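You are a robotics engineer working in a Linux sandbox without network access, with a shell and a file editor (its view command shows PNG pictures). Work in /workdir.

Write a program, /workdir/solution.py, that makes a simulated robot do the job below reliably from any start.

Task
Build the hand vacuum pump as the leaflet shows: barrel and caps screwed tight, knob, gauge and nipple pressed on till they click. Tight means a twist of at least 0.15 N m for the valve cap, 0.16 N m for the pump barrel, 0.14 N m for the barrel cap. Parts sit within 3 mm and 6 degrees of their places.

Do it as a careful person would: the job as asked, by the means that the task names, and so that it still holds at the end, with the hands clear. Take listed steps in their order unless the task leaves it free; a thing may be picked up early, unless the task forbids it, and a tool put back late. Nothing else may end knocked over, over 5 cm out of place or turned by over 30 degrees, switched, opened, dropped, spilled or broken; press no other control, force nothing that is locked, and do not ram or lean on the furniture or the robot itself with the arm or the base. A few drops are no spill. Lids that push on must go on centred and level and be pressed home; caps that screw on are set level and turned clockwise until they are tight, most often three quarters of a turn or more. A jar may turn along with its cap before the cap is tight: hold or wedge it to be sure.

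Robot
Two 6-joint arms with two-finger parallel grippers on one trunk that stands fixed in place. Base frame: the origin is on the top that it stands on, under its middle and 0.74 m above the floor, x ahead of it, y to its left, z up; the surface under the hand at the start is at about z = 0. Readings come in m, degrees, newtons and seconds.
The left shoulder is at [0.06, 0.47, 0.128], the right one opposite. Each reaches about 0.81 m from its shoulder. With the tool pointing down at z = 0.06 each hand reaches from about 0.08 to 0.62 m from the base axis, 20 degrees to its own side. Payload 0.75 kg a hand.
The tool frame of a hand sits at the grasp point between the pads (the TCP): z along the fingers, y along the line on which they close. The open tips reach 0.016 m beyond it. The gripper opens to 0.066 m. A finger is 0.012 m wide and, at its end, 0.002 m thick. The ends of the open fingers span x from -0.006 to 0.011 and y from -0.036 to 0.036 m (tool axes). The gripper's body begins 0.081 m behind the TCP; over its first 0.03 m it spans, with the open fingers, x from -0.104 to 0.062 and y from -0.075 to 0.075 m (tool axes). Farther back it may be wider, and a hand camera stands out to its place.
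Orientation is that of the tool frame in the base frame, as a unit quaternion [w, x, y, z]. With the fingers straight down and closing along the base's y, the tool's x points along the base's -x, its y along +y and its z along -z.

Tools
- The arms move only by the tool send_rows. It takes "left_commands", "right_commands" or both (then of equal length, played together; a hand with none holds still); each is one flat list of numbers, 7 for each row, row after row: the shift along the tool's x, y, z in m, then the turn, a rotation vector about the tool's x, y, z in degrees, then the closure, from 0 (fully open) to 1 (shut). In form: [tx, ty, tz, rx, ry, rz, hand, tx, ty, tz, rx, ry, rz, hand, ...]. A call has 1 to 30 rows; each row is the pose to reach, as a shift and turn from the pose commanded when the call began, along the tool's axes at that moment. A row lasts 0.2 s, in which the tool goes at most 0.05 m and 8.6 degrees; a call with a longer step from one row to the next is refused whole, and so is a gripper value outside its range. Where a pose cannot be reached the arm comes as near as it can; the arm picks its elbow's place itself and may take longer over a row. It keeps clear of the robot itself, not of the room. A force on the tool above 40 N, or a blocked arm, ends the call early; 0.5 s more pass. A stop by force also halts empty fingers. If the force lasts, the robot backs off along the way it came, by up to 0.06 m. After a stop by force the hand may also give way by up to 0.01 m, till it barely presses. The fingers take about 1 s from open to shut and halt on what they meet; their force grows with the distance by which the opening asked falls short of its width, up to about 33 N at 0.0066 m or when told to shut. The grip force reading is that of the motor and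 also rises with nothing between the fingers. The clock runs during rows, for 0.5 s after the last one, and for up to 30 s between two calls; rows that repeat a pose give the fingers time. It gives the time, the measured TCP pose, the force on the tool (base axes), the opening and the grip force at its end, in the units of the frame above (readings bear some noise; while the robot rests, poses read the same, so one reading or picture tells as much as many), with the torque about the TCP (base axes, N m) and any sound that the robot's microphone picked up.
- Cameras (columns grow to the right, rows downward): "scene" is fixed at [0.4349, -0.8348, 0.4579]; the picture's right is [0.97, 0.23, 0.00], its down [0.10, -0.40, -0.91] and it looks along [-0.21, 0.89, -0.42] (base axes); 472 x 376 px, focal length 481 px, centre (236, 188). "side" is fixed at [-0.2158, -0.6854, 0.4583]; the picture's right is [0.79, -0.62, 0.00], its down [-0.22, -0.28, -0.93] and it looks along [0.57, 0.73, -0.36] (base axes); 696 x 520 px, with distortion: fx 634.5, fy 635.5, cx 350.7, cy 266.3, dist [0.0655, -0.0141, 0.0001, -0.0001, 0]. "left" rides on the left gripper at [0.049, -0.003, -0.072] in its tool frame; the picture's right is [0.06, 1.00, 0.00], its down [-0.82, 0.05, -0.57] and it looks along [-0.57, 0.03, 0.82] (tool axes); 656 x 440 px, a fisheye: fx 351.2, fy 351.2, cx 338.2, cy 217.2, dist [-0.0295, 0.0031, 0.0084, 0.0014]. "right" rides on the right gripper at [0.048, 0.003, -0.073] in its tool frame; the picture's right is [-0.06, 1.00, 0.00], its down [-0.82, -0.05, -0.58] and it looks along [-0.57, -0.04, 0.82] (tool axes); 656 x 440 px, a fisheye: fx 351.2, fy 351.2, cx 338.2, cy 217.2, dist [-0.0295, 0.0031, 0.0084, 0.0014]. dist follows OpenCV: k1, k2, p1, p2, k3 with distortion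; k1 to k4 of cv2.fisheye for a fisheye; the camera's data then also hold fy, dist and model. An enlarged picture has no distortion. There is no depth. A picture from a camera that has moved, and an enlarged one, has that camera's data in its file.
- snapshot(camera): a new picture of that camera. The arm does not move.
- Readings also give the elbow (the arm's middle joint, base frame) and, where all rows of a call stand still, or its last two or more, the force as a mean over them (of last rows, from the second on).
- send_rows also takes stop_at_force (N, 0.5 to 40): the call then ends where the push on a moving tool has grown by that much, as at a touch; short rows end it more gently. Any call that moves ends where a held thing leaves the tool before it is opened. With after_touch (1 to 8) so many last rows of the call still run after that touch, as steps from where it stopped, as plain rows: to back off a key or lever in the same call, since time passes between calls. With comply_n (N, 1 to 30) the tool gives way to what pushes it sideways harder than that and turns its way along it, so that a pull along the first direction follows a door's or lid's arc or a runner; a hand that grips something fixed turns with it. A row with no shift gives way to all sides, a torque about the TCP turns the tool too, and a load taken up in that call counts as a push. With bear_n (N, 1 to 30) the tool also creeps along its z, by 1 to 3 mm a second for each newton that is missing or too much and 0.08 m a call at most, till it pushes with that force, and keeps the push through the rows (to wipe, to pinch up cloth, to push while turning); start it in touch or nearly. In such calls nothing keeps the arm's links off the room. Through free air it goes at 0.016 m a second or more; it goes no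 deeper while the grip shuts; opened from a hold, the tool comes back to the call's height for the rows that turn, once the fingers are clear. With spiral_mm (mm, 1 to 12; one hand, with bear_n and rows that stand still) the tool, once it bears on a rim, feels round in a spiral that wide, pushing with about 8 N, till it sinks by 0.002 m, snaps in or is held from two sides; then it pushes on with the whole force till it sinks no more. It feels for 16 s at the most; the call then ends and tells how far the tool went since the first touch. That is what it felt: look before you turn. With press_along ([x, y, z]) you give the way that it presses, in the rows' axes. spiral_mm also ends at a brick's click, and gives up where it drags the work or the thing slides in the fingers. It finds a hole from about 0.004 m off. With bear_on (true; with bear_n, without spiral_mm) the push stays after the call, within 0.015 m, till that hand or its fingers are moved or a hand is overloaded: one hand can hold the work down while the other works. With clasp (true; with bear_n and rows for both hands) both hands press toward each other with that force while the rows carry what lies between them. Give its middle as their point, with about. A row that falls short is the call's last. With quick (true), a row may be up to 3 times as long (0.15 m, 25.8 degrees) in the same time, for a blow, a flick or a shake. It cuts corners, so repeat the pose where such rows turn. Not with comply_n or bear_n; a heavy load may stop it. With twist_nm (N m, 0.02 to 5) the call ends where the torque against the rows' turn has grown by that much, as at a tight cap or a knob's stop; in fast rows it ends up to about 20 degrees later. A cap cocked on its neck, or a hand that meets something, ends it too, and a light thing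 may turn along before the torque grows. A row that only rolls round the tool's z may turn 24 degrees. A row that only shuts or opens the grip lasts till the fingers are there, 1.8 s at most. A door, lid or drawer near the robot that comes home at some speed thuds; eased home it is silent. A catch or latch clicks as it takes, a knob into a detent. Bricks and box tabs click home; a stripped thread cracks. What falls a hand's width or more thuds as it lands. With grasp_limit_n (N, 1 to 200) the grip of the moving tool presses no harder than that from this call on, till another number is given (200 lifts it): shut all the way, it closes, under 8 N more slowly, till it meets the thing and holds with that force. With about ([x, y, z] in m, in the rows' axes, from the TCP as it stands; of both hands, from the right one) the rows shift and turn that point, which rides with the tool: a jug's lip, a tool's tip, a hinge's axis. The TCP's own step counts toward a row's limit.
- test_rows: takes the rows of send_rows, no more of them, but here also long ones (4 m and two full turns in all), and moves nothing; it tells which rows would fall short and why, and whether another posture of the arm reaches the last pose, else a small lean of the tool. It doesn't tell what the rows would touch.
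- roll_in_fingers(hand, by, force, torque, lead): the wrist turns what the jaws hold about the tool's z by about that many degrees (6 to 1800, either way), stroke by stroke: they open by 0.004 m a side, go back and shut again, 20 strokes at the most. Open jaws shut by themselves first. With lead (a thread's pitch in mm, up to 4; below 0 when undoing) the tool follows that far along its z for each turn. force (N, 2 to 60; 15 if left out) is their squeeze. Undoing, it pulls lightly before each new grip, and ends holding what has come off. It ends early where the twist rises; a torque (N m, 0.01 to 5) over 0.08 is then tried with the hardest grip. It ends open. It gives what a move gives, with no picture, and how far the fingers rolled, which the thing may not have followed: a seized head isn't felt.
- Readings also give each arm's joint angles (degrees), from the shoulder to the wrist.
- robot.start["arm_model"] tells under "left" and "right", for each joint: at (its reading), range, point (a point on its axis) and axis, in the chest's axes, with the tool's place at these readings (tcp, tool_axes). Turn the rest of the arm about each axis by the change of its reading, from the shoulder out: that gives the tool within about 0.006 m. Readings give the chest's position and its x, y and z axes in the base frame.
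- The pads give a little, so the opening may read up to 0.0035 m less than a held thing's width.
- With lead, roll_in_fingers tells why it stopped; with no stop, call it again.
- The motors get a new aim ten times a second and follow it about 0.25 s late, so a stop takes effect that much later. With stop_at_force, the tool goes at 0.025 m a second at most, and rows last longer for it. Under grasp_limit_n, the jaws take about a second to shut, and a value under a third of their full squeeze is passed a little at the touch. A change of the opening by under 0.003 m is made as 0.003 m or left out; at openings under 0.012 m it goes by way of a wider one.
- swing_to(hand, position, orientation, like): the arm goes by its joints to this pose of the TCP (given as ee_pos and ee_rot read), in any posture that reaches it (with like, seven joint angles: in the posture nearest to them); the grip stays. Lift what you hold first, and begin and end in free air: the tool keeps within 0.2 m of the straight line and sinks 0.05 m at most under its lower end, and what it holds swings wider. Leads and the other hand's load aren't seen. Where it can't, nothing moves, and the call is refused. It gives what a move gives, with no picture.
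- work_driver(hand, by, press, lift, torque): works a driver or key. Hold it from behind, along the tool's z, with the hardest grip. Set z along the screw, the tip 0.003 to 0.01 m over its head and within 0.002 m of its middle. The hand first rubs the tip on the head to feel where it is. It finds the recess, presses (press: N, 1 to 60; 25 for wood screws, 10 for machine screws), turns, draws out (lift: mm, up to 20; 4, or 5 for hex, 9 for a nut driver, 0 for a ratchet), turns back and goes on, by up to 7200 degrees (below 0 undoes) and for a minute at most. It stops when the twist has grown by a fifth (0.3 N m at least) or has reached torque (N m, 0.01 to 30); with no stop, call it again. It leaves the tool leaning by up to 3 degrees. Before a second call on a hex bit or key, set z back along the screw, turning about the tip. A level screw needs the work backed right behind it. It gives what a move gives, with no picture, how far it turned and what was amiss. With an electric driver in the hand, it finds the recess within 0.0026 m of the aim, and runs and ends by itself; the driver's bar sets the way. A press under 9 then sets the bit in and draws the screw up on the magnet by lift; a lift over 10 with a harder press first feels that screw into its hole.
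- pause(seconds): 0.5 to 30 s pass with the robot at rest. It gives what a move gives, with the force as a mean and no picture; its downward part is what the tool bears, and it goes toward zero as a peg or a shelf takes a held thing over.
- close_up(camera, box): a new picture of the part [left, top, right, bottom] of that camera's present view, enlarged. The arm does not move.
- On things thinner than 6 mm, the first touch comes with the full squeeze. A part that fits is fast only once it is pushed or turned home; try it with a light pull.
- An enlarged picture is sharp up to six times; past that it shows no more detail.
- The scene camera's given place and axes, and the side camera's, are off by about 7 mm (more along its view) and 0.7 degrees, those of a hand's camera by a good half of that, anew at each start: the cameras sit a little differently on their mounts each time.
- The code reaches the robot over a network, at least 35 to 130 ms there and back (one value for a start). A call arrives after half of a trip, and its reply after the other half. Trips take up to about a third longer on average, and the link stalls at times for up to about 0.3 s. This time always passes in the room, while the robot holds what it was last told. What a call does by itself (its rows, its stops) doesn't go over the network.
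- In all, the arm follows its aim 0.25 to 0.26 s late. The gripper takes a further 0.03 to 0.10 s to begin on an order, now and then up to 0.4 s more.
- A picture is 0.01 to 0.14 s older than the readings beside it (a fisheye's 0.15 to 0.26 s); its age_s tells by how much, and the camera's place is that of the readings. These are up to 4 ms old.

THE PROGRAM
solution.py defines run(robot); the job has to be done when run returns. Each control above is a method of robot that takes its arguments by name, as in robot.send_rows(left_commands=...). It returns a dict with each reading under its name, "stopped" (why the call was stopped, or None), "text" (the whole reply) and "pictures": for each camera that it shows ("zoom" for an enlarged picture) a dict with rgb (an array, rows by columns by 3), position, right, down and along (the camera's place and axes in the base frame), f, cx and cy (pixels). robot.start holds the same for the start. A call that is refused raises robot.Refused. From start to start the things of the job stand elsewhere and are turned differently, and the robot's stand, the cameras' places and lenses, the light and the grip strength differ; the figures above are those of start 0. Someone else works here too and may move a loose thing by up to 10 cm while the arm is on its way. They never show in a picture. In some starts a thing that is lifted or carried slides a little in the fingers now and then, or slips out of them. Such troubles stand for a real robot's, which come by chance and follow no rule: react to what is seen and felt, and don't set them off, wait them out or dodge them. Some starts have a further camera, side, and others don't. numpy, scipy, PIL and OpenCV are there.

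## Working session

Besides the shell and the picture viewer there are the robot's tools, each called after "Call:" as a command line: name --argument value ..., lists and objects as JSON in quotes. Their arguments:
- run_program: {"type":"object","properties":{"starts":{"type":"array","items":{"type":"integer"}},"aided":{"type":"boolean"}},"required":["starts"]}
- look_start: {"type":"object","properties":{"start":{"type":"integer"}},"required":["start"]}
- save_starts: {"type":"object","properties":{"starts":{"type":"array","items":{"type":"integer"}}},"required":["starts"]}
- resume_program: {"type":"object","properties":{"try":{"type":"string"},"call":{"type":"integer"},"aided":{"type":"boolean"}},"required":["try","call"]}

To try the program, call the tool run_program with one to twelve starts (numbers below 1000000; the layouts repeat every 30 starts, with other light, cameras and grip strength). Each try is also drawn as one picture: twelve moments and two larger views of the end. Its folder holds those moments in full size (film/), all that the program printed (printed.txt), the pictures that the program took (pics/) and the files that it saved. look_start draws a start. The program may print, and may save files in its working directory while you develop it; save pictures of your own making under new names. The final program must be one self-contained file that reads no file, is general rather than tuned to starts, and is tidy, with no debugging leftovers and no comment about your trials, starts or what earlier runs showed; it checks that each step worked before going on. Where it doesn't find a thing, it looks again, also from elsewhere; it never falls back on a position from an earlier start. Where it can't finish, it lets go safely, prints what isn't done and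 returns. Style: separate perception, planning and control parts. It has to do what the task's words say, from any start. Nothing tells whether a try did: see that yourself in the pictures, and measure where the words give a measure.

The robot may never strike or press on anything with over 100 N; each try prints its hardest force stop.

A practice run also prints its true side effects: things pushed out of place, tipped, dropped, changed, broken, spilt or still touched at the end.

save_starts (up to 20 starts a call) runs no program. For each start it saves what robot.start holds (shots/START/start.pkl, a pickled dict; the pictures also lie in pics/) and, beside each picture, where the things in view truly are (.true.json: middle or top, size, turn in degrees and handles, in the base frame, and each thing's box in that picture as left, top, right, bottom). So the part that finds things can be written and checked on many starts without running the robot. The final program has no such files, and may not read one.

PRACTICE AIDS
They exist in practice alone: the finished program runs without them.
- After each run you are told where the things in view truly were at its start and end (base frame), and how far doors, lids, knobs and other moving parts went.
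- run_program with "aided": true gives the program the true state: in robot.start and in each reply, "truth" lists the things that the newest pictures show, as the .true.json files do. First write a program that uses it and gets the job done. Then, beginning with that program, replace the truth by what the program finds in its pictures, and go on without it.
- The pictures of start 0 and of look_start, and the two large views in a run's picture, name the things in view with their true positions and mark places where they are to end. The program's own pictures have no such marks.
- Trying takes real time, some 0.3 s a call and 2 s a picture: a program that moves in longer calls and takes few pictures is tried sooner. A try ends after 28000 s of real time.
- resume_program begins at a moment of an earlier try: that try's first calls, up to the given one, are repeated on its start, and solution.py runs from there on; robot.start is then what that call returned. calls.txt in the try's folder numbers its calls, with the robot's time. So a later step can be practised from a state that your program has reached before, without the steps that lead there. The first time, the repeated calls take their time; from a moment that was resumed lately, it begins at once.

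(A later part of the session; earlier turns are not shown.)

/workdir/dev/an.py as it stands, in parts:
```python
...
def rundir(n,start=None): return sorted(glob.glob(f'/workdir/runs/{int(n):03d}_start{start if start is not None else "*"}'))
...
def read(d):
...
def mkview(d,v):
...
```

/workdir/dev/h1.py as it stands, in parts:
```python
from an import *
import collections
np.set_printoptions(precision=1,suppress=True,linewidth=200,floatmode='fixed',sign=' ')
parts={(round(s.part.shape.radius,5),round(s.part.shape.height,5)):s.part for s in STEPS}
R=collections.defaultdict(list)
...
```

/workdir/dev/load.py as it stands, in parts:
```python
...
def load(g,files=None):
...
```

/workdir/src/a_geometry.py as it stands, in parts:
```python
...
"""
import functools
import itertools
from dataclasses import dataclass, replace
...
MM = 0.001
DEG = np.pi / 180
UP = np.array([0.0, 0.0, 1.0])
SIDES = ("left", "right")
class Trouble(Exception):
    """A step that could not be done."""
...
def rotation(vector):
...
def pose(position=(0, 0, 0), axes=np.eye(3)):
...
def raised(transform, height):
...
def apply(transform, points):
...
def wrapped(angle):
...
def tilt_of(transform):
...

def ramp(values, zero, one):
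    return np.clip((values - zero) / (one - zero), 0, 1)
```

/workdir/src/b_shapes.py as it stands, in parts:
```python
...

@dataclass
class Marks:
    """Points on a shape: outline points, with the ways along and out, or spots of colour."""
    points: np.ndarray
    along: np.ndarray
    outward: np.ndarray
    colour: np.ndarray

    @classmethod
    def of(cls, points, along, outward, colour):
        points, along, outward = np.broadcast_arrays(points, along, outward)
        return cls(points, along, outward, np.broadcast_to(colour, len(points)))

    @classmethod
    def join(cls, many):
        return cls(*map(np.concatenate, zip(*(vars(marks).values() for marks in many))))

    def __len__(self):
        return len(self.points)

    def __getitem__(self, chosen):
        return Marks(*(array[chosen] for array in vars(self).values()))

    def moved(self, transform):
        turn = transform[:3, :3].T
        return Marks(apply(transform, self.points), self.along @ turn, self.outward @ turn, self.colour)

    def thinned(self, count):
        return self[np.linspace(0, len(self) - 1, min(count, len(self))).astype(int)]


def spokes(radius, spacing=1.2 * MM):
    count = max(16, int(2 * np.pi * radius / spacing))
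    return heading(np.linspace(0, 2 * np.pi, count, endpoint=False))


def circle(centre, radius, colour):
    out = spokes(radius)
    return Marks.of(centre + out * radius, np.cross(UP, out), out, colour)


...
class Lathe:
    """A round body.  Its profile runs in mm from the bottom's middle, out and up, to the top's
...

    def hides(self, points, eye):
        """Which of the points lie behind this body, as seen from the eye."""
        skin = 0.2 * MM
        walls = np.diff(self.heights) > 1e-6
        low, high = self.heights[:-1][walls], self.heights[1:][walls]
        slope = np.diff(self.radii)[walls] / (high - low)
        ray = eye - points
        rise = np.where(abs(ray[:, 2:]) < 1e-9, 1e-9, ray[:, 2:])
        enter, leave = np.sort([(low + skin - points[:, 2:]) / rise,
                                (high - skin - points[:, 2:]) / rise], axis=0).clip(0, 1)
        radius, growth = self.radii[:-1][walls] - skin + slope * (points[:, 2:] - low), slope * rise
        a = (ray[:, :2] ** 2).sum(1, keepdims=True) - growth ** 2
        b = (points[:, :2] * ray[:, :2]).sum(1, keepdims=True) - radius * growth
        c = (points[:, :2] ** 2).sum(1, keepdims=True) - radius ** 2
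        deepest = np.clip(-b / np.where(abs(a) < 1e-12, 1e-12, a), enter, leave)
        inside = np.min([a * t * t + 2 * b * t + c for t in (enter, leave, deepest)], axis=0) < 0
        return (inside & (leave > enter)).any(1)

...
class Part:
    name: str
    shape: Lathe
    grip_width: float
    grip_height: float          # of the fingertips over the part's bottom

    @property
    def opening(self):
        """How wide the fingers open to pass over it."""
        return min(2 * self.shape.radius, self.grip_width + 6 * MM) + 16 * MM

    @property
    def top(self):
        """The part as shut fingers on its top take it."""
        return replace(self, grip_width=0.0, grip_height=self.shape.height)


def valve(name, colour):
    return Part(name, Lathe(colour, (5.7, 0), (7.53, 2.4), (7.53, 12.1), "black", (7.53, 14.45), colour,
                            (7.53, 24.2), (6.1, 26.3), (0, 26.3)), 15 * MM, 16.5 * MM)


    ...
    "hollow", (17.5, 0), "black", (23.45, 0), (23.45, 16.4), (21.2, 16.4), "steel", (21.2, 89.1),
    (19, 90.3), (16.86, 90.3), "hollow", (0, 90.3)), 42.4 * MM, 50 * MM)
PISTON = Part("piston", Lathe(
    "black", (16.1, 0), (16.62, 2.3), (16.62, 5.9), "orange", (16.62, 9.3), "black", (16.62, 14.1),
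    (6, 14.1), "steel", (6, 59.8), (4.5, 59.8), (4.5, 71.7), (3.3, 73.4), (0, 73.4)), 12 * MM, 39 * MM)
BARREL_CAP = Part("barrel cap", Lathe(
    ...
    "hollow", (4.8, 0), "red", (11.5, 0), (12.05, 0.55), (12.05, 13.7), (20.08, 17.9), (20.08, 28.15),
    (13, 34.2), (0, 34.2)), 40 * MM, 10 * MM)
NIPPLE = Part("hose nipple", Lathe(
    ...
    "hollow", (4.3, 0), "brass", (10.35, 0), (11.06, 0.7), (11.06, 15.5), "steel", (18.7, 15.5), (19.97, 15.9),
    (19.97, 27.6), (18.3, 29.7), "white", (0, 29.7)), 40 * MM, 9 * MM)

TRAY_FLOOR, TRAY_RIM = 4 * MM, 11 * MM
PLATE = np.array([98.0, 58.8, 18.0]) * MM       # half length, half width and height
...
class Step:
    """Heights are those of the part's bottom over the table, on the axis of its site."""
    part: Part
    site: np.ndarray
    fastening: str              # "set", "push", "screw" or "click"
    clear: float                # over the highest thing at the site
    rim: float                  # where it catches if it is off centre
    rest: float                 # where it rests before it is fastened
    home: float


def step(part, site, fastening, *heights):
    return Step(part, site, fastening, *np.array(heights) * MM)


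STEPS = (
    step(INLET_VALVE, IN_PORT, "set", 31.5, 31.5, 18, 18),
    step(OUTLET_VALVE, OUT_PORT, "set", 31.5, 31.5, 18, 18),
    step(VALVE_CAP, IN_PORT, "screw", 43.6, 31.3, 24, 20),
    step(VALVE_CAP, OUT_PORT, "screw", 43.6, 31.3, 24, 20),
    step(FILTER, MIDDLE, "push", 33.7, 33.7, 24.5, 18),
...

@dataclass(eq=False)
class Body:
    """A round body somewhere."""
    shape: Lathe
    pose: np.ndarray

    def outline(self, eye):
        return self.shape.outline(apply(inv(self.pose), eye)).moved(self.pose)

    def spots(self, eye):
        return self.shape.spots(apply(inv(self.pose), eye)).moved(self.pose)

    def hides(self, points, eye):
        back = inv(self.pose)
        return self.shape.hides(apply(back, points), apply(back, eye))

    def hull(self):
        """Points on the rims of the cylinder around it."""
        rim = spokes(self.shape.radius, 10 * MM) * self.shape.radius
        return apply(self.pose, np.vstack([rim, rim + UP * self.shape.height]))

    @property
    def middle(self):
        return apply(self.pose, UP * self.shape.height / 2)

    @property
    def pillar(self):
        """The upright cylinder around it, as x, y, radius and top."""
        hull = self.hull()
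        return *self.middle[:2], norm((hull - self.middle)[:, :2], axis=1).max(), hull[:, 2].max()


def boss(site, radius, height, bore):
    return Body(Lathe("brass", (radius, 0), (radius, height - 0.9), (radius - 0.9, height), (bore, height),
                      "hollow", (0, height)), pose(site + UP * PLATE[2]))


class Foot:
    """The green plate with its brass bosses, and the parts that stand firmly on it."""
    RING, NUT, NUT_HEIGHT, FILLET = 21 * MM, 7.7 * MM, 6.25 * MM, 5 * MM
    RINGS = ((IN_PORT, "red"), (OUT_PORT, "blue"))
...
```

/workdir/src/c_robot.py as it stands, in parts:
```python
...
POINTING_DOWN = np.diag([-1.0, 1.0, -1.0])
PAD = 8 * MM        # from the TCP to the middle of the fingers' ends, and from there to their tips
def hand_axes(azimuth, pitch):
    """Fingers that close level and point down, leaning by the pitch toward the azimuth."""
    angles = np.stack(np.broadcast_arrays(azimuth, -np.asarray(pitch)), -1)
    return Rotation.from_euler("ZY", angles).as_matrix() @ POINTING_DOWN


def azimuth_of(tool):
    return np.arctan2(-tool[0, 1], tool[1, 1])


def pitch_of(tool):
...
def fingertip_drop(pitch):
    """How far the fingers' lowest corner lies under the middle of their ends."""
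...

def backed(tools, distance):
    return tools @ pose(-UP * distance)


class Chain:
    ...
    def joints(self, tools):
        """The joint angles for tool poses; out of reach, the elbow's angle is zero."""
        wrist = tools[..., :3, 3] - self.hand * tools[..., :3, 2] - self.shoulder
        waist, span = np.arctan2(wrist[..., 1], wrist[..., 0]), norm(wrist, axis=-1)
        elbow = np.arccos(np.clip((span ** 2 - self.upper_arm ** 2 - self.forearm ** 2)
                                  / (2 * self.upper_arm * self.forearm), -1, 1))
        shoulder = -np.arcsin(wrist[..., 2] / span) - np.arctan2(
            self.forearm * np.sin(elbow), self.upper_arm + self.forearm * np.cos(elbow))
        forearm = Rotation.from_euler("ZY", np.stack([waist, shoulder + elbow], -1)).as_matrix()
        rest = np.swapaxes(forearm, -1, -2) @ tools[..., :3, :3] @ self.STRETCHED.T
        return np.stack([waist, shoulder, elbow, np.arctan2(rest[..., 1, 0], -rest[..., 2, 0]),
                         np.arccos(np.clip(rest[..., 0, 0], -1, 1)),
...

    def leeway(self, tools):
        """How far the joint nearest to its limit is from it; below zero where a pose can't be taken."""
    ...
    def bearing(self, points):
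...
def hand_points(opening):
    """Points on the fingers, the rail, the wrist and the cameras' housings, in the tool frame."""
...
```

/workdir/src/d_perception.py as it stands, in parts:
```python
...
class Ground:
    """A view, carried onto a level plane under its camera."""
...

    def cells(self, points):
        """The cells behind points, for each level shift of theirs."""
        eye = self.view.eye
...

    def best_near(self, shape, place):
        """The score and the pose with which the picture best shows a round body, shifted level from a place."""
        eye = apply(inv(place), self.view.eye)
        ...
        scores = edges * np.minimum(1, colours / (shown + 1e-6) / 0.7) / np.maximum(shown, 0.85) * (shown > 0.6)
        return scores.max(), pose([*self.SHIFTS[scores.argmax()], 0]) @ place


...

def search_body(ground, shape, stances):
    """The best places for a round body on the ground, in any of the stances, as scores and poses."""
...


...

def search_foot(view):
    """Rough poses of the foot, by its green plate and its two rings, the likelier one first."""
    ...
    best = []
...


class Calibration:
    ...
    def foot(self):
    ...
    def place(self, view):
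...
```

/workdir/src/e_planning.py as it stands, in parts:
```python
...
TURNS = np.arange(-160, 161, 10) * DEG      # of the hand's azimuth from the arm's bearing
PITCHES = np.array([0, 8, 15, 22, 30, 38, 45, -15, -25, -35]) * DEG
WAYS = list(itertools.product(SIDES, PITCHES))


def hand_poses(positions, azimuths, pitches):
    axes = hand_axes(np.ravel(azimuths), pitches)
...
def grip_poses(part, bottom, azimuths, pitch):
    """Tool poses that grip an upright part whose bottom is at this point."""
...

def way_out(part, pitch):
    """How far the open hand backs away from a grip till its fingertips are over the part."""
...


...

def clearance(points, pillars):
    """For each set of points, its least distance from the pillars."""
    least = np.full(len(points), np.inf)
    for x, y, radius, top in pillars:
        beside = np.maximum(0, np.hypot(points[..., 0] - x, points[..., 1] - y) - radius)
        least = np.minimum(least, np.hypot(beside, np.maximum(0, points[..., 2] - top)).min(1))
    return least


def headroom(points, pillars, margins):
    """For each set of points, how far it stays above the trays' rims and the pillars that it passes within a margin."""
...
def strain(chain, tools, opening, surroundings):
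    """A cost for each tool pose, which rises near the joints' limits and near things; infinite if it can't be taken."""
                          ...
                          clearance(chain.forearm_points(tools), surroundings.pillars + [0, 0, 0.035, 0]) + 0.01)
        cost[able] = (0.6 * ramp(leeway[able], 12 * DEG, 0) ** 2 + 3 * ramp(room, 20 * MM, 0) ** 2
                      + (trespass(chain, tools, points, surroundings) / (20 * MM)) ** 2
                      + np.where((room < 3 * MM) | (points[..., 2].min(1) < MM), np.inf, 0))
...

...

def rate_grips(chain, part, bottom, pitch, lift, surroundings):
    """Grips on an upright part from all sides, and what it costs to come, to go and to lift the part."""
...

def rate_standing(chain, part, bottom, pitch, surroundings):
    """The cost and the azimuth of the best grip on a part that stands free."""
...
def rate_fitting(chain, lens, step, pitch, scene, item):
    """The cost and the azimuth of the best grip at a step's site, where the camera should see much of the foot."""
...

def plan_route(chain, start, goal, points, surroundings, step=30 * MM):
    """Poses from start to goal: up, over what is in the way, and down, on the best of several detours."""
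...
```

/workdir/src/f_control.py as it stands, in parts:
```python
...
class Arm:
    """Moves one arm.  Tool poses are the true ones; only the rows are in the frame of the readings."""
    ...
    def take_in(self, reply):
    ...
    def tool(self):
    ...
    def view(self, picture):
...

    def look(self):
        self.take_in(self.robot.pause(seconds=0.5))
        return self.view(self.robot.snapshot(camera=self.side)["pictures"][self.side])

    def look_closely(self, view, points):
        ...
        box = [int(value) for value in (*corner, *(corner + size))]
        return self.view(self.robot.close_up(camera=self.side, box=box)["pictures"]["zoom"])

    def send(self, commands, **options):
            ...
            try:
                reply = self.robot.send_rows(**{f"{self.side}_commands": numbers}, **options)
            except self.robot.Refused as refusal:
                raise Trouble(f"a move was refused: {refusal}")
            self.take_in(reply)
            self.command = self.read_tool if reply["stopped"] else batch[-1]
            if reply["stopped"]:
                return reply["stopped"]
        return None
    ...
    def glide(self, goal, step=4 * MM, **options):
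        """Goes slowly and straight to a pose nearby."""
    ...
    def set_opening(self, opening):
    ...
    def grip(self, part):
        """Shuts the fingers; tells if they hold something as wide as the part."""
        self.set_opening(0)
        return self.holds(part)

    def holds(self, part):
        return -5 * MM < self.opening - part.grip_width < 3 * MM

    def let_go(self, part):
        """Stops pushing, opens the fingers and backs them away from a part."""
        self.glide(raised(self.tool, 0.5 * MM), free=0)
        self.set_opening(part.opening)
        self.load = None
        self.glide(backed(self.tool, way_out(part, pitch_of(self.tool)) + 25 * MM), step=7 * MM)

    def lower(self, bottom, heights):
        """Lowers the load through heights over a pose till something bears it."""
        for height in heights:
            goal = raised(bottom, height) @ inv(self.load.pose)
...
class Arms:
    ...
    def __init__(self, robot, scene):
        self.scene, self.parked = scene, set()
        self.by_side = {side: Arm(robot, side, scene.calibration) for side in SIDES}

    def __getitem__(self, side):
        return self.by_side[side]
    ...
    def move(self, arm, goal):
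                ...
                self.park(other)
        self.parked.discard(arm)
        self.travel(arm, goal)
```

View /workdir/dev/img/a.png

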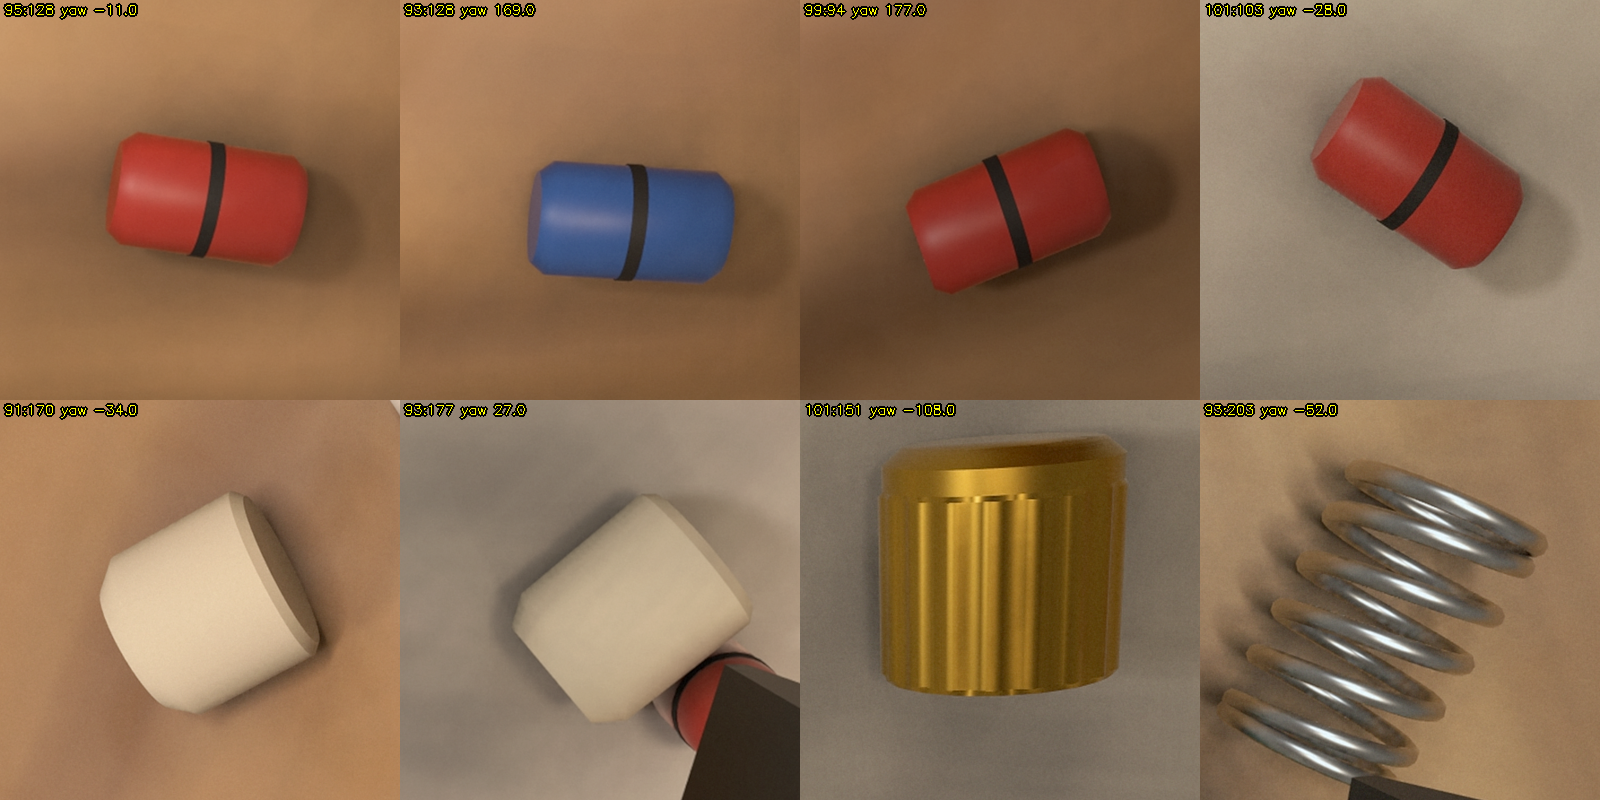

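```bash
cd /workdir; mkdir -p dev/v029 && cp src/*.py dev/v029/; python3 - <<'E'
import re
def sub(f,a,b,n=1):
    s=open('src/'+f).read(); assert s.count(a)>=1,(f,a); open('src/'+f,'w').write(s.replace(a,b) if n==0 else s.replace(a,b,n))
# geometry
sub('a_geometry.py','''def ramp(values, zero, one):
    return np.clip((values - zero) / (one - zero), 0, 1)
''','''def azimuth_of(transform):
    """The way to whose left the y axis points."""
    return np.arctan2(-transform[0, 1], transform[1, 1])


def leaning(azimuth, tilt):
    """Axes whose z leans by the tilt toward the azimuth, and whose y is level."""
    return Rotation.from_euler("ZY", np.stack(np.broadcast_arrays(azimuth, tilt), -1)).as_matrix()


def ramp(values, zero, one):
    return np.clip((values - zero) / (one - zero), 0, 1)


def clearance(points, pillars):
    """For each set of points, its least distance from upright cylinders, given as x, y, radius and top."""
    least = np.full(len(points), np.inf)
    for x, y, radius, top in pillars:
        beside = np.maximum(0, np.hypot(points[..., 0] - x, points[..., 1] - y) - radius)
        least = np.minimum(least, np.hypot(beside, np.maximum(0, points[..., 2] - top)).min(1))
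    return least
''')
sub('c_robot.py','''    angles = np.stack(np.broadcast_arrays(azimuth, -np.asarray(pitch)), -1)
    return Rotation.from_euler("ZY", angles).as_matrix() @ POINTING_DOWN


def azimuth_of(tool):
    return np.arctan2(-tool[0, 1], tool[1, 1])
''','''    return leaning(azimuth, -pitch) @ POINTING_DOWN
''')
sub('c_robot.py','''        forearm = Rotation.from_euler("ZY", np.stack([waist, shoulder + elbow], -1)).as_matrix()
        rest = np.swapaxes(forearm, -1, -2) @''','''        rest = np.swapaxes(leaning(waist, shoulder + elbow), -1, -2) @''')
sub('c_robot.py','''def backed(tools, distance):
    return tools @ pose(-UP * distance)''','''def backed(tools, way):
    return tools @ pose(-UP * way)''')
sub('e_planning.py','''def clearance(points, pillars):
    """For each set of points, its least distance from the pillars."""
    least = np.full(len(points), np.inf)
    for x, y, radius, top in pillars:
        beside = np.maximum(0, np.hypot(points[..., 0] - x, points[..., 1] - y) - radius)
        least = np.minimum(least, np.hypot(beside, np.maximum(0, points[..., 2] - top)).min(1))
    return least


''','')
# shapes
sub('b_shapes.py','''    def hides(self, points, eye):
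        """Which of the points lie behind this body''','''    def resting(self, point, azimuth=0.0, tilt=0.0):
        """Its pose when it leans toward the azimuth, with its middle over the point and its lowest rim as high."""
        axes, lowest = leaning(azimuth, tilt), (self.heights * np.cos(tilt) - self.radii * abs(np.sin(tilt))).min()
        return pose(point - axes[:, 2] * [1, 1, 0] * self.height / 2 - UP * lowest, axes)

    def hides(self, points, eye):
        """Which of the points lie behind this body''')
sub('b_shapes.py','''    grip_height: float          # of the fingertips over the part's bottom
''','''    grip_height: float          # of the fingertips over the part's bottom
    lying: float = 90 * DEG     # its tilt when it has fallen over

    @property
    def waist(self):
        """How far from its bottom it is gripped when it has fallen over."""
        return min(self.grip_height + 11 * MM, 0.65 * self.shape.height)
''')
sub('b_shapes.py','''    return Part(name, Lathe(colour, (5.7, 0), (7.53, 2.4), (7.53, 12.1), "black", (7.53, 14.45), colour,
                            (7.53, 24.2), (6.1, 26.3), (0, 26.3)), 15 * MM, 16.5 * MM)''',
'''    return Part(name, Lathe(colour, (6, 0), (7.53, 2.1), (7.53, 12), "black", (7.53, 14.3), colour,
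                            (7.53, 24.2), (6, 26.3), (0, 26.3)), 15 * MM, 17.5 * MM)''')
sub('b_shapes.py','42.4 * MM, 50 * MM)','42.4 * MM, 50 * MM, 92 * DEG)')
sub('b_shapes.py','12 * MM, 39 * MM)','12 * MM, 39 * MM, 102 * DEG)')
sub('b_shapes.py','40 * MM, 10 * MM)','40 * MM, 10 * MM, 66 * DEG)')
sub('b_shapes.py','40 * MM, 9 * MM)','40 * MM, 9 * MM, 61 * DEG)')
sub('b_shapes.py','''    rest: float                 # where it rests before it is fastened
    home: float
''','''    rest: float                 # where it rests before it is fastened
    home: float

    @property
    def entered(self):
        """Lower than this, the part is past the rim."""
        return self.rim - min(6 * MM, (self.rim - self.rest) / 2)
''')
sub('b_shapes.py','''    @property
    def pillar(self):''','''    @property
    def lowest(self):
        return self.pose[2, 3] - self.shape.resting(np.zeros(3), tilt=tilt_of(self.pose))[2, 3]

    def turned_to(self, axis):
        """The same body at the same place, with this axis; one that is nearly plumb is taken as plumb."""
        tilt = np.arccos(np.clip(axis[2], -1, 1))
        plumb = np.sin(tilt) < np.sin(16 * DEG)
        axes = leaning(0, np.pi * (axis[2] < 0)) if plumb else leaning(np.arctan2(axis[1], axis[0]), tilt)
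        return replace(self, pose=pose(self.middle - axes[:, 2] * self.shape.height / 2, axes))

    @property
    def pillar(self):''')
E
cd dev; cat > s1.py <<'E'
from an import *
import time
PARTS={s.part.name:s.part for s in STEPS}
def stances(part):
    return [part.shape.resting(np.zeros(3), az, t) for az,t in [(0,0),(0,np.pi)]+[(a,part.lying) for a in np.arange(0,360,15)*DEG]]
for d in rundir(30)[:int(sys.argv[1])]:
    L,T=read(d)
    for n,(kind,i,k) in enumerate(T):
        if kind=='drop' and k['truth']['tilt']>3:
            v=mkview(d,k['view']); part=PARTS[k['name']]; t0=time.time()
            g=Ground(v,3*MM,MM); t1=time.time(); c=search_body(g,part.shape,stances(part)); t2=time.time()
            tr=np.array(k['truth']['centre'])
            err=[norm((Body(part.shape,p).middle-tr)[:2]) for s,p in c]
            good=[j for j,e in enumerate(err) if e<0.022]
            bad=[j for j,e in enumerate(err) if e>0.04]
            print(d[-3:],i,k['name'],k['truth']['tilt'],'n',len(c),'%.1f %.1f s'%(t1-t0,t2-t1),'true rank',good[:1],'%.2f tilt %.0f err %.0f'%(c[good[0]][0],tilt_of(c[good[0]][1])/DEG,err[good[0]]/MM) if good else '', 'false %.2f'%c[bad[0]][0])
E
OMP_NUM_THREADS=1 python3 s1.py 2
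```

```text
101 103 inlet valve 90 n 1482 0.1 4.7 s true rank [0] 0.79 tilt 90 err 4 false 0.24
101 107 inlet valve 90 n 1456 0.1 4.2 s true rank [0] 0.67 tilt 90 err 5 false 0.64
101 127 outlet valve 90 n 1430 0.1 4.8 s true rank [0] 0.84 tilt 90 err 5 false 0.23
101 131 outlet valve 90 n 1430 0.1 4.8 s true rank [0] 0.81 tilt 90 err 5 false 0.22
101 151 valve cap 90 n 1482 0.1 5.6 s true rank [1] 0.86 tilt 90 err 5 false 0.89
101 155 valve cap 90 n 1560 0.1 5.3 s true rank [1] 0.71 tilt 90 err 4 false 0.86
101 175 air filter 90 n 1456 0.1 4.6 s true rank [0] 0.80 tilt 90 err 4 false 0.63
101 179 air filter 90 n 1482 0.1 5.1 s true rank [0] 0.82 tilt 90 err 4 false 0.47
101 200 piston spring 90 n 1586 0.1 6.0 s true rank [14] 0.40 tilt 90 err 2 false 0.46
101 204 piston spring 90 n 1534 0.1 5.4 s true rank [0] 0.50 tilt 90 err 3 false 0.46
101 228 pump barrel 92 n 1560 0.1 6.1 s true rank [483] 0.06 tilt 92 err 11 false 0.39
101 232 pump barrel 92 n 1300 0.1 4.3 s true rank [0] 0.68 tilt 92 err 2 false 0.38
101 333 vacuum gauge 61 n 1508 0.1 5.1 s true rank [0] 0.53 tilt 61 err 4 false 0.37
101 337 vacuum gauge 61 n 1664 0.1 4.6 s true rank [0] 0.62 tilt 61 err 3 false 0.41
t91 98 inlet valve 90 n 1534 0.1 4.3 s true rank [0] 0.76 tilt 90 err 3 false 0.03
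t91 102 inlet valve 90 n 1612 0.1 4.9 s true rank [0] 0.71 tilt 90 err 3 false 0.34
t91 146 valve cap 180 n 1508 0.1 4.4 s true rank [0] 0.81 tilt 180 err 7 false 0.72
t91 150 valve cap 180 n 1456 0.1 4.4 s true rank [0] 0.78 tilt 180 err 10 false 0.62
t91 170 air filter 90 n 1560 0.1 4.4 s true rank [0] 0.76 tilt 90 err 2 false 0.40
t91 174 air filter 90 n 1612 0.1 4.7 s true rank [0] 0.92 tilt 90 err 2 false 0.44
t91 222 pump barrel 49 n 1508 0.1 5.3 s true rank [0] 0.46 tilt 92 err 4 false 0.33
t91 226 pump barrel 49 n 1794 0.2 6.0 s true rank [0] 0.56 tilt 92 err 8 false 0.42
t91 247 piston 102 n 1508 0.1 5.5 s true rank [11] 0.26 tilt 102 err 6 false 0.55
t91 251 piston 102 n 1066 0.1 3.2 s true rank [0] 0.64 tilt 102 err 4 false 0.32
t91 296 pump knob 180 n 1508 0.1 5.3 s true rank [0] 0.80 tilt 180 err 5 false 0.63
t91 300 pump knob 180 n 1248 0.1 4.1 s true rank [0] 0.77 tilt 180 err 8 false 0.30
```

```bash
cd /workdir; cat > dev/ed.py <<'E'
def sub(f,a,b):
    s=open('/workdir/src/'+f).read(); assert s.count(a)==1,(f,s.count(a),a); open('/workdir/src/'+f,'w').write(s.replace(a,b))
def cut(f,a,b,new):
    """replace from the start of a up to (not including) b; b None = end"""
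    s=open('/workdir/src/'+f).read(); assert s.count(a)==1,(f,s.count(a),a); i=s.index(a); j=len(s) if b is None else s.index(b,i+1)
    open('/workdir/src/'+f,'w').write(s[:i]+new+s[j:])
E
cd dev; python3 - <<'E'
from ed import *
P='d_perception.py'
sub(P,'''    def cells(self, points):
        """The cells behind''','''    def tiles(self):
        """The middles of the squares of the worktop that the camera sees steeply enough."""
        every, eye = round(self.TILE / self.cell), self.view.eye
        shown = cv2.blur(self.shown, (every, every))[::every, ::every] > 0.1
        return [middle for middle in self.points[::every, ::every][shown]
                if 0.02 < middle[0] < 0.62 and abs(middle[1]) < 0.6 and norm(middle[:2] - eye[:2]) < 1.15 * eye[2]]

    def cells(self, points):
        """The cells behind''')
sub(P,'''    def best_near(self, shape, place):
        """The score and the pose with which the picture best shows a round body, shifted level from a place."""''',
'''    def best_near(self, shape, place):
        """The score and the body that the picture best shows, shifted level from a place."""''')
sub(P,'''        return scores.max(), pose([*self.SHIFTS[scores.argmax()], 0]) @ place
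''','''        return scores.max(), Body(shape, pose([*self.SHIFTS[scores.argmax()], 0]) @ place)

    def search(self, shape, places):
        """The bodies that the picture may show near these places, with their scores, the likeliest first."""
        found = [self.best_near(shape, place) for place in places]
        return sorted([entry for entry in found if entry[0] > 0.38], key=lambda entry: -entry[0])
''')
cut(P,'def search_body(','def search_foot(','''def search_stray(ground, part, scene):
    """The likeliest few bodies for a part that may stand, lie or lean on the table or on anything else."""
    shape, tiles, chosen = part.shape, ground.tiles(), []
    tiles += [(x, y, PLATE[2]) for x, y, _ in tiles if clearance(np.array([[[x, y, 0]]]), scene.plate())[0] < 30 * MM]
    stances = [(0, 0), (0, np.pi), *((azimuth, part.lying) for azimuth in np.arange(0, 360, 15) * DEG)]
    places = [shape.resting(tile, *stance) for tile in tiles for stance in stances]
    places += [pose((x, y, top)) for x, y, _, top in (body.pillar for body in scene.bodies()) if top < 0.12]
    for _, body in ground.search(shape, places):
        if len(chosen) < 5 and not scene.is_taken(body) and not any(
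                norm(body.middle - other.middle) < 15 * MM and abs(body.axis @ other.axis) > 0.85 for other in chosen):
            chosen.append(body)
    for body in chosen:
        axes = [body.pose[:3, :3] @ leaning(*lean)[:, 2]
                for lean in itertools.product(np.arange(0, 360, 45) * DEG, np.array([10, 20, 32, 45]) * DEG)]
        leaners = [raised(other.pose, body.lowest - other.lowest) for other in map(body.turned_to, axes)]
        found = ground.search(shape, leaners) + [(ground.best_near(shape, body.pose)[0] + 0.05, body)]
        yield max(found, key=lambda entry: entry[0])[1]


''')
cut(P,'@dataclass(eq=False)\nclass Item',None,'''@dataclass(eq=False)
class Item(Body):
    """A loose part where it was last known to be, if anywhere; it is lost while it may be elsewhere."""
    part: Part
    lost: bool = False


@dataclass
class Surroundings:
    pillars: np.ndarray         # upright cylinders to keep clear of, as rows of x, y, radius and top
    front: float                # the x from which on the leaflet's stand may rise


class Scene:
    """What is known to be on the table."""
    FIXTURES = [(-0.02, 0, 0.06, 1), *((0.06, y, radius, top) for y in (-0.47, 0.47)
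                                       for radius, top in ((0.11, 0.03), (0.07, 0.2)))]

    def __init__(self, calibration):
        self.calibration, self.foot = calibration, Foot()
        self.items = [Item(step.part.shape, None, step.part, lost=True) for step in STEPS]
        self.stands = []        # level places where parts stood at first
        self.front = 0.47

    def site(self, step, height, azimuth=0.0):
        """The pose of a part at a step's site."""
        return pose(apply(self.calibration.foot, step.site + UP * height), rotation(UP * azimuth))

    def found(self, part=None):
        return [item for item in self.items if part in (None, item.part) and not item.lost]

    def lost(self, part=None):
        return [item for item in self.items if part in (None, item.part) and item.lost]

    def bodies(self, item=None, step=None):
        """All round things in known places, except an item and what stands at a step's site."""
        built = [Body(body.shape, self.calibration.foot @ body.pose) for body in self.foot.bodies + self.foot.loose_bodies
                 if self.calibration.knows_foot and (not step or norm(body.pose[:2, 3] - step.site[:2]) > MM)]
        return [other for other in self.found() if other is not item] + built

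    def plate(self):
        return [(*apply(self.calibration.foot, [x, y, 0])[:2], 25 * MM, PLATE[2]) for x in np.arange(-2, 3) * 39 * MM
                for y in np.arange(-1, 2) * 38 * MM if self.calibration.knows_foot]

    def surroundings(self, item=None, step=None):
        unsure = [other for other in self.lost() if other.pose is not None]
        pillars = [body.pillar for body in self.bodies(item, step) + unsure]
        return Surroundings(np.array(self.FIXTURES + self.plate() + pillars), self.front)

    def is_taken(self, body):
        """Whether something else is where this body's middle would be."""
        pillars = self.plate() + [other.pillar for other in self.bodies()]
        return clearance(body.middle[None, None], pillars)[0] < 4 * MM
''')
B='b_shapes.py'
sub(B,'''    @property
    def lowest(self):''','''    @property
    def axis(self):
        return self.pose[:3, 2]

    @property
    def upright(self):
        return tilt_of(self.pose) < 6 * DEG

    @property
    def lowest(self):''')

L='e_planning.py'
sub(L,'''WAYS = list(itertools.product(SIDES, PITCHES))
''','''WAYS = list(itertools.product(SIDES, PITCHES))
LEANS = np.linspace(-45, 40, 11) * DEG      # the pitches with which fallen parts are handled
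AROUND = np.arange(0, 360, 20) * DEG
''')
sub(L,'''def way_out(part, pitch):''','''def waist_grips(item, azimuths, pitch, depth):
    """Tool poses that grip a fallen item, with the fingertips at most so deep under its waist."""
    x, y, z = apply(item.pose, UP * item.part.waist)
    tips = max(z - depth, item.lowest + 3.5 * MM)
    return backed(hand_poses((x, y, tips + fingertip_drop(pitch)), azimuths, pitch), PAD)


def held_pose(tool, item):
    """How an item sits in fingers that shut on it at this tool pose: midway between them, along their pads."""
    local = Body(item.shape, inv(tool) @ item.pose)
    axes = hand_axes(0, np.arctan2(-local.axis[0], -local.axis[2])).T
    return pose(local.middle * [1, 0, 1] - axes[:, 2] * item.shape.height / 2, axes)


def way_out(part, pitch):''')
sub(L,'''        cost[able] = (0.6 * ramp(leeway[able], 12 * DEG, 0) ** 2 + 3 * ramp(room, 20 * MM, 0) ** 2
''','''        over_rims = points[:, hand_points(opening)[:, 2] < -40 * MM, 2].min(1) - TRAY_RIM
        cost[able] = (0.6 * ramp(leeway[able], 12 * DEG, 0) ** 2 + 3 * ramp(room, 20 * MM, 0) ** 2
                      + 3 * ramp(over_rims, 10 * MM, 0) ** 2
''')
cut(L,'def rate_grips(','def rate_standing(','''def rate_handling(chain, part, grips, pitch, lift, surroundings):
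    """What it costs to come to each of the grips, to leave it and to lift the part."""
    away = way_out(part, pitch) + 30 * MM
    stations = [grips, backed(grips, away / 2), backed(grips, away),
                raised(grips, lift), backed(raised(grips, lift), 30 * MM)]
    return strain(chain, np.concatenate(stations), part.opening, surroundings).reshape(len(stations), -1).max(0)


def rate_grips(chain, part, bottom, pitch, lift, surroundings):
    """Grips on an upright part from all sides, and their costs."""
    grips = grip_poses(part, bottom, chain.bearing(bottom) + TURNS, pitch)
    return grips, rate_handling(chain, part, grips, pitch, lift, surroundings) + 0.05 * TURNS ** 2


''')
cut(L,'@dataclass\nclass Transfer','def plan_route(','''@dataclass
class Screwing:
    """Clockwise strokes from the first azimuth down to the last; the hand comes and goes at the entry."""
    cost: float
    way: tuple
    first: float
    last: float
    entry: float


@dataclass
class Transfer:
    """An arm takes a part with a grip.  It fits it at an azimuth, or else releases it in a pose at a stand."""
    cost: float
    way: tuple
    grip: np.ndarray
    azimuth: float = None
    release: np.ndarray = None


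class Planner:
    """Chooses a way, which is an arm and a pitch of its hand, for each action; ways that failed are shunned."""

    def __init__(self, scene, lenses):
        self.scene, self.lenses, self.chains = scene, lenses, scene.calibration.chains
        self.failures, self.way = collections.Counter(), None

    def choose(self, plans, task):
        best = min(plans, key=lambda plan: plan.cost + self.failures[plan.way], default=None)
        if best is None or best.cost == np.inf:
            raise Trouble(f"no arm can {task}")
        self.way = best.way
        return best

    def shun_last_way(self):
        self.failures[self.way] += 1
        self.way = None

    def free_stands(self, part, item=None):
        pillars = self.scene.surroundings(item).pillars
        return [stand for stand in self.scene.stands
                if clearance(stand[None, None], pillars)[0] > part.shape.radius + 15 * MM]

    def fittings(self, step, item=None):
        return {(side, pitch): rate_fitting(self.chains[side], self.lenses[side], step, pitch, self.scene, item)
                for side, pitch in WAYS}

    def transfer(self, step, item):
        """The next move of an upright part toward its site.  If no arm gets it there well, it goes to a stand."""
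        part, surroundings, detour = item.part, self.scene.surroundings(item), 1.5

        def standing_at(bottom):
            return {(side, pitch): rate_standing(self.chains[side], part, bottom, pitch, surroundings)
                    for side, pitch in WAYS}

        def cost(way, takes, gives):
            return takes[way][0] + gives[way][0] + 0.4 * way[1] ** 2

        takes, fits = standing_at(item.pose[:3, 3]), self.fittings(step, item)
        grips = {way: grip_poses(part, item.pose[:3, 3], takes[way][1], way[1])[0] for way in WAYS}
        plans = [Transfer(cost(way, takes, fits), way, grips[way], azimuth=fits[way][1]) for way in WAYS]
        if min(plan.cost for plan in plans) > min(fits.values())[0] + detour:
            for stand in self.free_stands(part, item):
                there = standing_at(stand)
                onward = min(cost(way, there, fits) for way in WAYS) + detour
                plans += [Transfer(cost(way, takes, there) + onward, way, grips[way],
                                   release=pose(stand, leaning(there[way][1], 0))) for way in WAYS]
        return self.choose(plans, f"bring the {part.name} to its place")

    def release(self, side, part, held, rests, surroundings):
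        """The cost and the pose with which a held part is best let go, so that it settles in one of the rests.
        Each is a stand, a tilt and the further costs for the azimuths around."""
        options = [(np.inf, None)]
        for stand, tilt, onward in rests:
            wanted = wrapped(pitch_of(inv(held)) - tilt)
            pitch = np.clip(wanted, LEANS[0], LEANS[-1])
            if abs(wanted - pitch) < 18 * DEG:
                poses = np.array([part.shape.resting(stand, azimuth, tilt + wanted - pitch) for azimuth in AROUND])
                tools = poses @ inv(held)
                short = stand[2] + 3.5 * MM + fingertip_drop(pitch) - apply(tools[0], UP * PAD)[2]
                costs = rate_handling(self.chains[side], part, raised(tools, max(0, short)), pitch, 25 * MM, surroundings)
                costs += onward + ((wanted - pitch) / (13 * DEG)) ** 2
                options.append((costs.min(), poses[costs.argmin()]))
        return min(options, key=lambda option: option[0])

    def rests(self, part, item=None):
        """Where a part may be put: upright, or lying so that a second move can stand it up."""
        surroundings = self.scene.surroundings(item)
        for stand in self.free_stands(part, item):
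            lying = [Item(part.shape, part.shape.resting(stand, azimuth, part.lying), part) for azimuth in AROUND]
            onward = 2 + np.min([
                rate_handling(chain, part, np.vstack([waist_grips(each, azimuth_of(each.pose) + turn, pitch, 9 * MM)
                                                      for each in lying]), pitch, 25 * MM, surroundings)
                for chain in self.chains.values() for turn, pitch in ((0, LEANS[0]), (np.pi, LEANS[-1]))], axis=0)
            yield from ((stand, 0, 0), (stand, part.lying, onward),
                        (stand, -part.lying, np.roll(onward, len(AROUND) // 2)))

    def righting(self, item):
        """The next move of a fallen part toward standing upright, by a change of the hand's pitch."""
        part, surroundings, plans = item.part, self.scene.surroundings(item), []
        azimuths = AROUND if item.axis[2] < -0.99 else azimuth_of(item.pose) + np.array([0, np.pi])
        rests, takes = list(self.rests(part, item)), []
        for side, pitch, depth in itertools.product(SIDES, LEANS, np.array([9, 5, 1.5]) * MM):
            grips = waist_grips(item, azimuths, pitch, depth)
            costs = rate_handling(self.chains[side], part, grips, pitch, 25 * MM, surroundings) + (9 - depth / MM) / 10
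            takes += [Transfer(costs[k], (side, pitch), grips[k]) for k in costs.argsort()[:2]]
        for plan in sorted(takes, key=lambda plan: plan.cost):
            if plan.cost < min([other.cost + self.failures[other.way] for other in plans], default=np.inf):
                cost, release = self.release(plan.way[0], part, held_pose(plan.grip, item), rests, surroundings)
                plans.append(replace(plan, cost=plan.cost + cost, release=release))
        return self.choose(plans, f"stand the {part.name} up")

    def putting_back(self, side, load):
        _, release = self.release(side, load.part, load.pose, self.rests(load.part), self.scene.surroundings())
        if release is None:
            raise Trouble(f"there is no room to put the {load.part.name} down")
        return release

    def pressing(self, step):
        """How shut fingers best press on a part at its site."""
        plans = [Transfer(cost, way, None, azimuth)
                 for way, (cost, azimuth) in self.fittings(replace(step, part=step.part.top)).items()]
        return self.choose(plans, f"press on the {step.part.name}")

    def screwing(self, step):
        bottom, surroundings, plans = self.scene.site(step, step.rest)[:3, 3], self.scene.surroundings(step=step), []
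        for side, pitch in itertools.product(SIDES, PITCHES[:4]):
            chain = self.chains[side]
            grips, entries = rate_grips(chain, step.part, bottom, pitch, 0, surroundings)
            costs = strain(chain, grips, step.part.opening, surroundings)
            for first, last in itertools.combinations(range(len(TURNS))[::-1], 2):
                entry = last + entries[last:first + 1].argmin()
                cost = costs[last:first + 1].max() + entries[entry] + 3 / (TURNS[first] - TURNS[last]) + 4 * pitch
                plans.append(Screwing(cost, (side, pitch), *chain.bearing(bottom) + TURNS[[first, last, entry]]))
        return self.choose(plans, f"turn the {step.part.name}")


''')
sub('a_geometry.py','import functools\n','import collections\nimport functools\n')

C='f_control.py'
sub(C,'''    def look(self):
        self.take_in(self.robot.pause(seconds=0.5))
        return self.view(self.robot.snapshot(camera=self.side)["pictures"][self.side])
''','''    def call(self, control, **arguments):
        try:
            return getattr(self.robot, control)(**arguments)
        except self.robot.Refused as refusal:
            raise Trouble(f"the robot refused a call: {refusal}")

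    def wait(self, seconds=0.5):
        self.take_in(self.call("pause", seconds=seconds))

    def look(self):
        self.wait()
        return self.view(self.call("snapshot", camera=self.side)["pictures"][self.side])
''')
sub(C,'self.view(self.robot.close_up(camera=self.side, box=box)["pictures"]["zoom"])','self.view(self.call("close_up", camera=self.side, box=box)["pictures"]["zoom"])')
sub(C,'''            try:
                reply = self.robot.send_rows(**{f"{self.side}_commands": numbers}, **options)
            except self.robot.Refused as refusal:
                raise Trouble(f"a move was refused: {refusal}")
            self.take_in(reply)
            self.command = self.read_tool if reply["stopped"] else batch[-1]
''','''            reply = self.call("send_rows", **{f"{self.side}_commands": numbers}, **options)
            self.take_in(reply)
            self.command = self.read_tool if reply["stopped"] else batch[-1]
            if self.load and (self.is_empty or "left the tool" in str(reply["stopped"])):
                raise Trouble(f"the {self.load.part.name} slipped out of the fingers")
''')
sub(C,'''    @property
    def slack(self):''','''    @property
    def is_empty(self):
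        return self.opening < 2.5 * MM

    @property
    def slack(self):''')
sub(C,'''        self.set_opening(0)
        return self.holds(part)

    def holds(self, part):
        return -5 * MM''','''        self.set_opening(0)
        return -5 * MM''')
cut(C,'    def let_go(self, part):','    def lower(','''    def let_go(self, part):
        """Stops pushing and opens the fingers."""
        self.glide(raised(self.tool, 0.5 * MM), free=0)
        self.load = None
        self.set_opening(part.opening)

    def back_off(self, part):
        self.glide(backed(self.tool, way_out(part, pitch_of(self.tool)) + 25 * MM), step=7 * MM)

''')
sub(C,'''        self.by_side = {side: Arm(robot, side, scene.calibration) for side in SIDES}
''','''        self.by_side = {side: Arm(robot, side, scene.calibration) for side in SIDES}
        self.active = None
''')
sub(C,'''        self.parked.discard(arm)
''','''        self.parked.discard(arm)
        self.active = arm
''')
E
```

```text
(no output)
```

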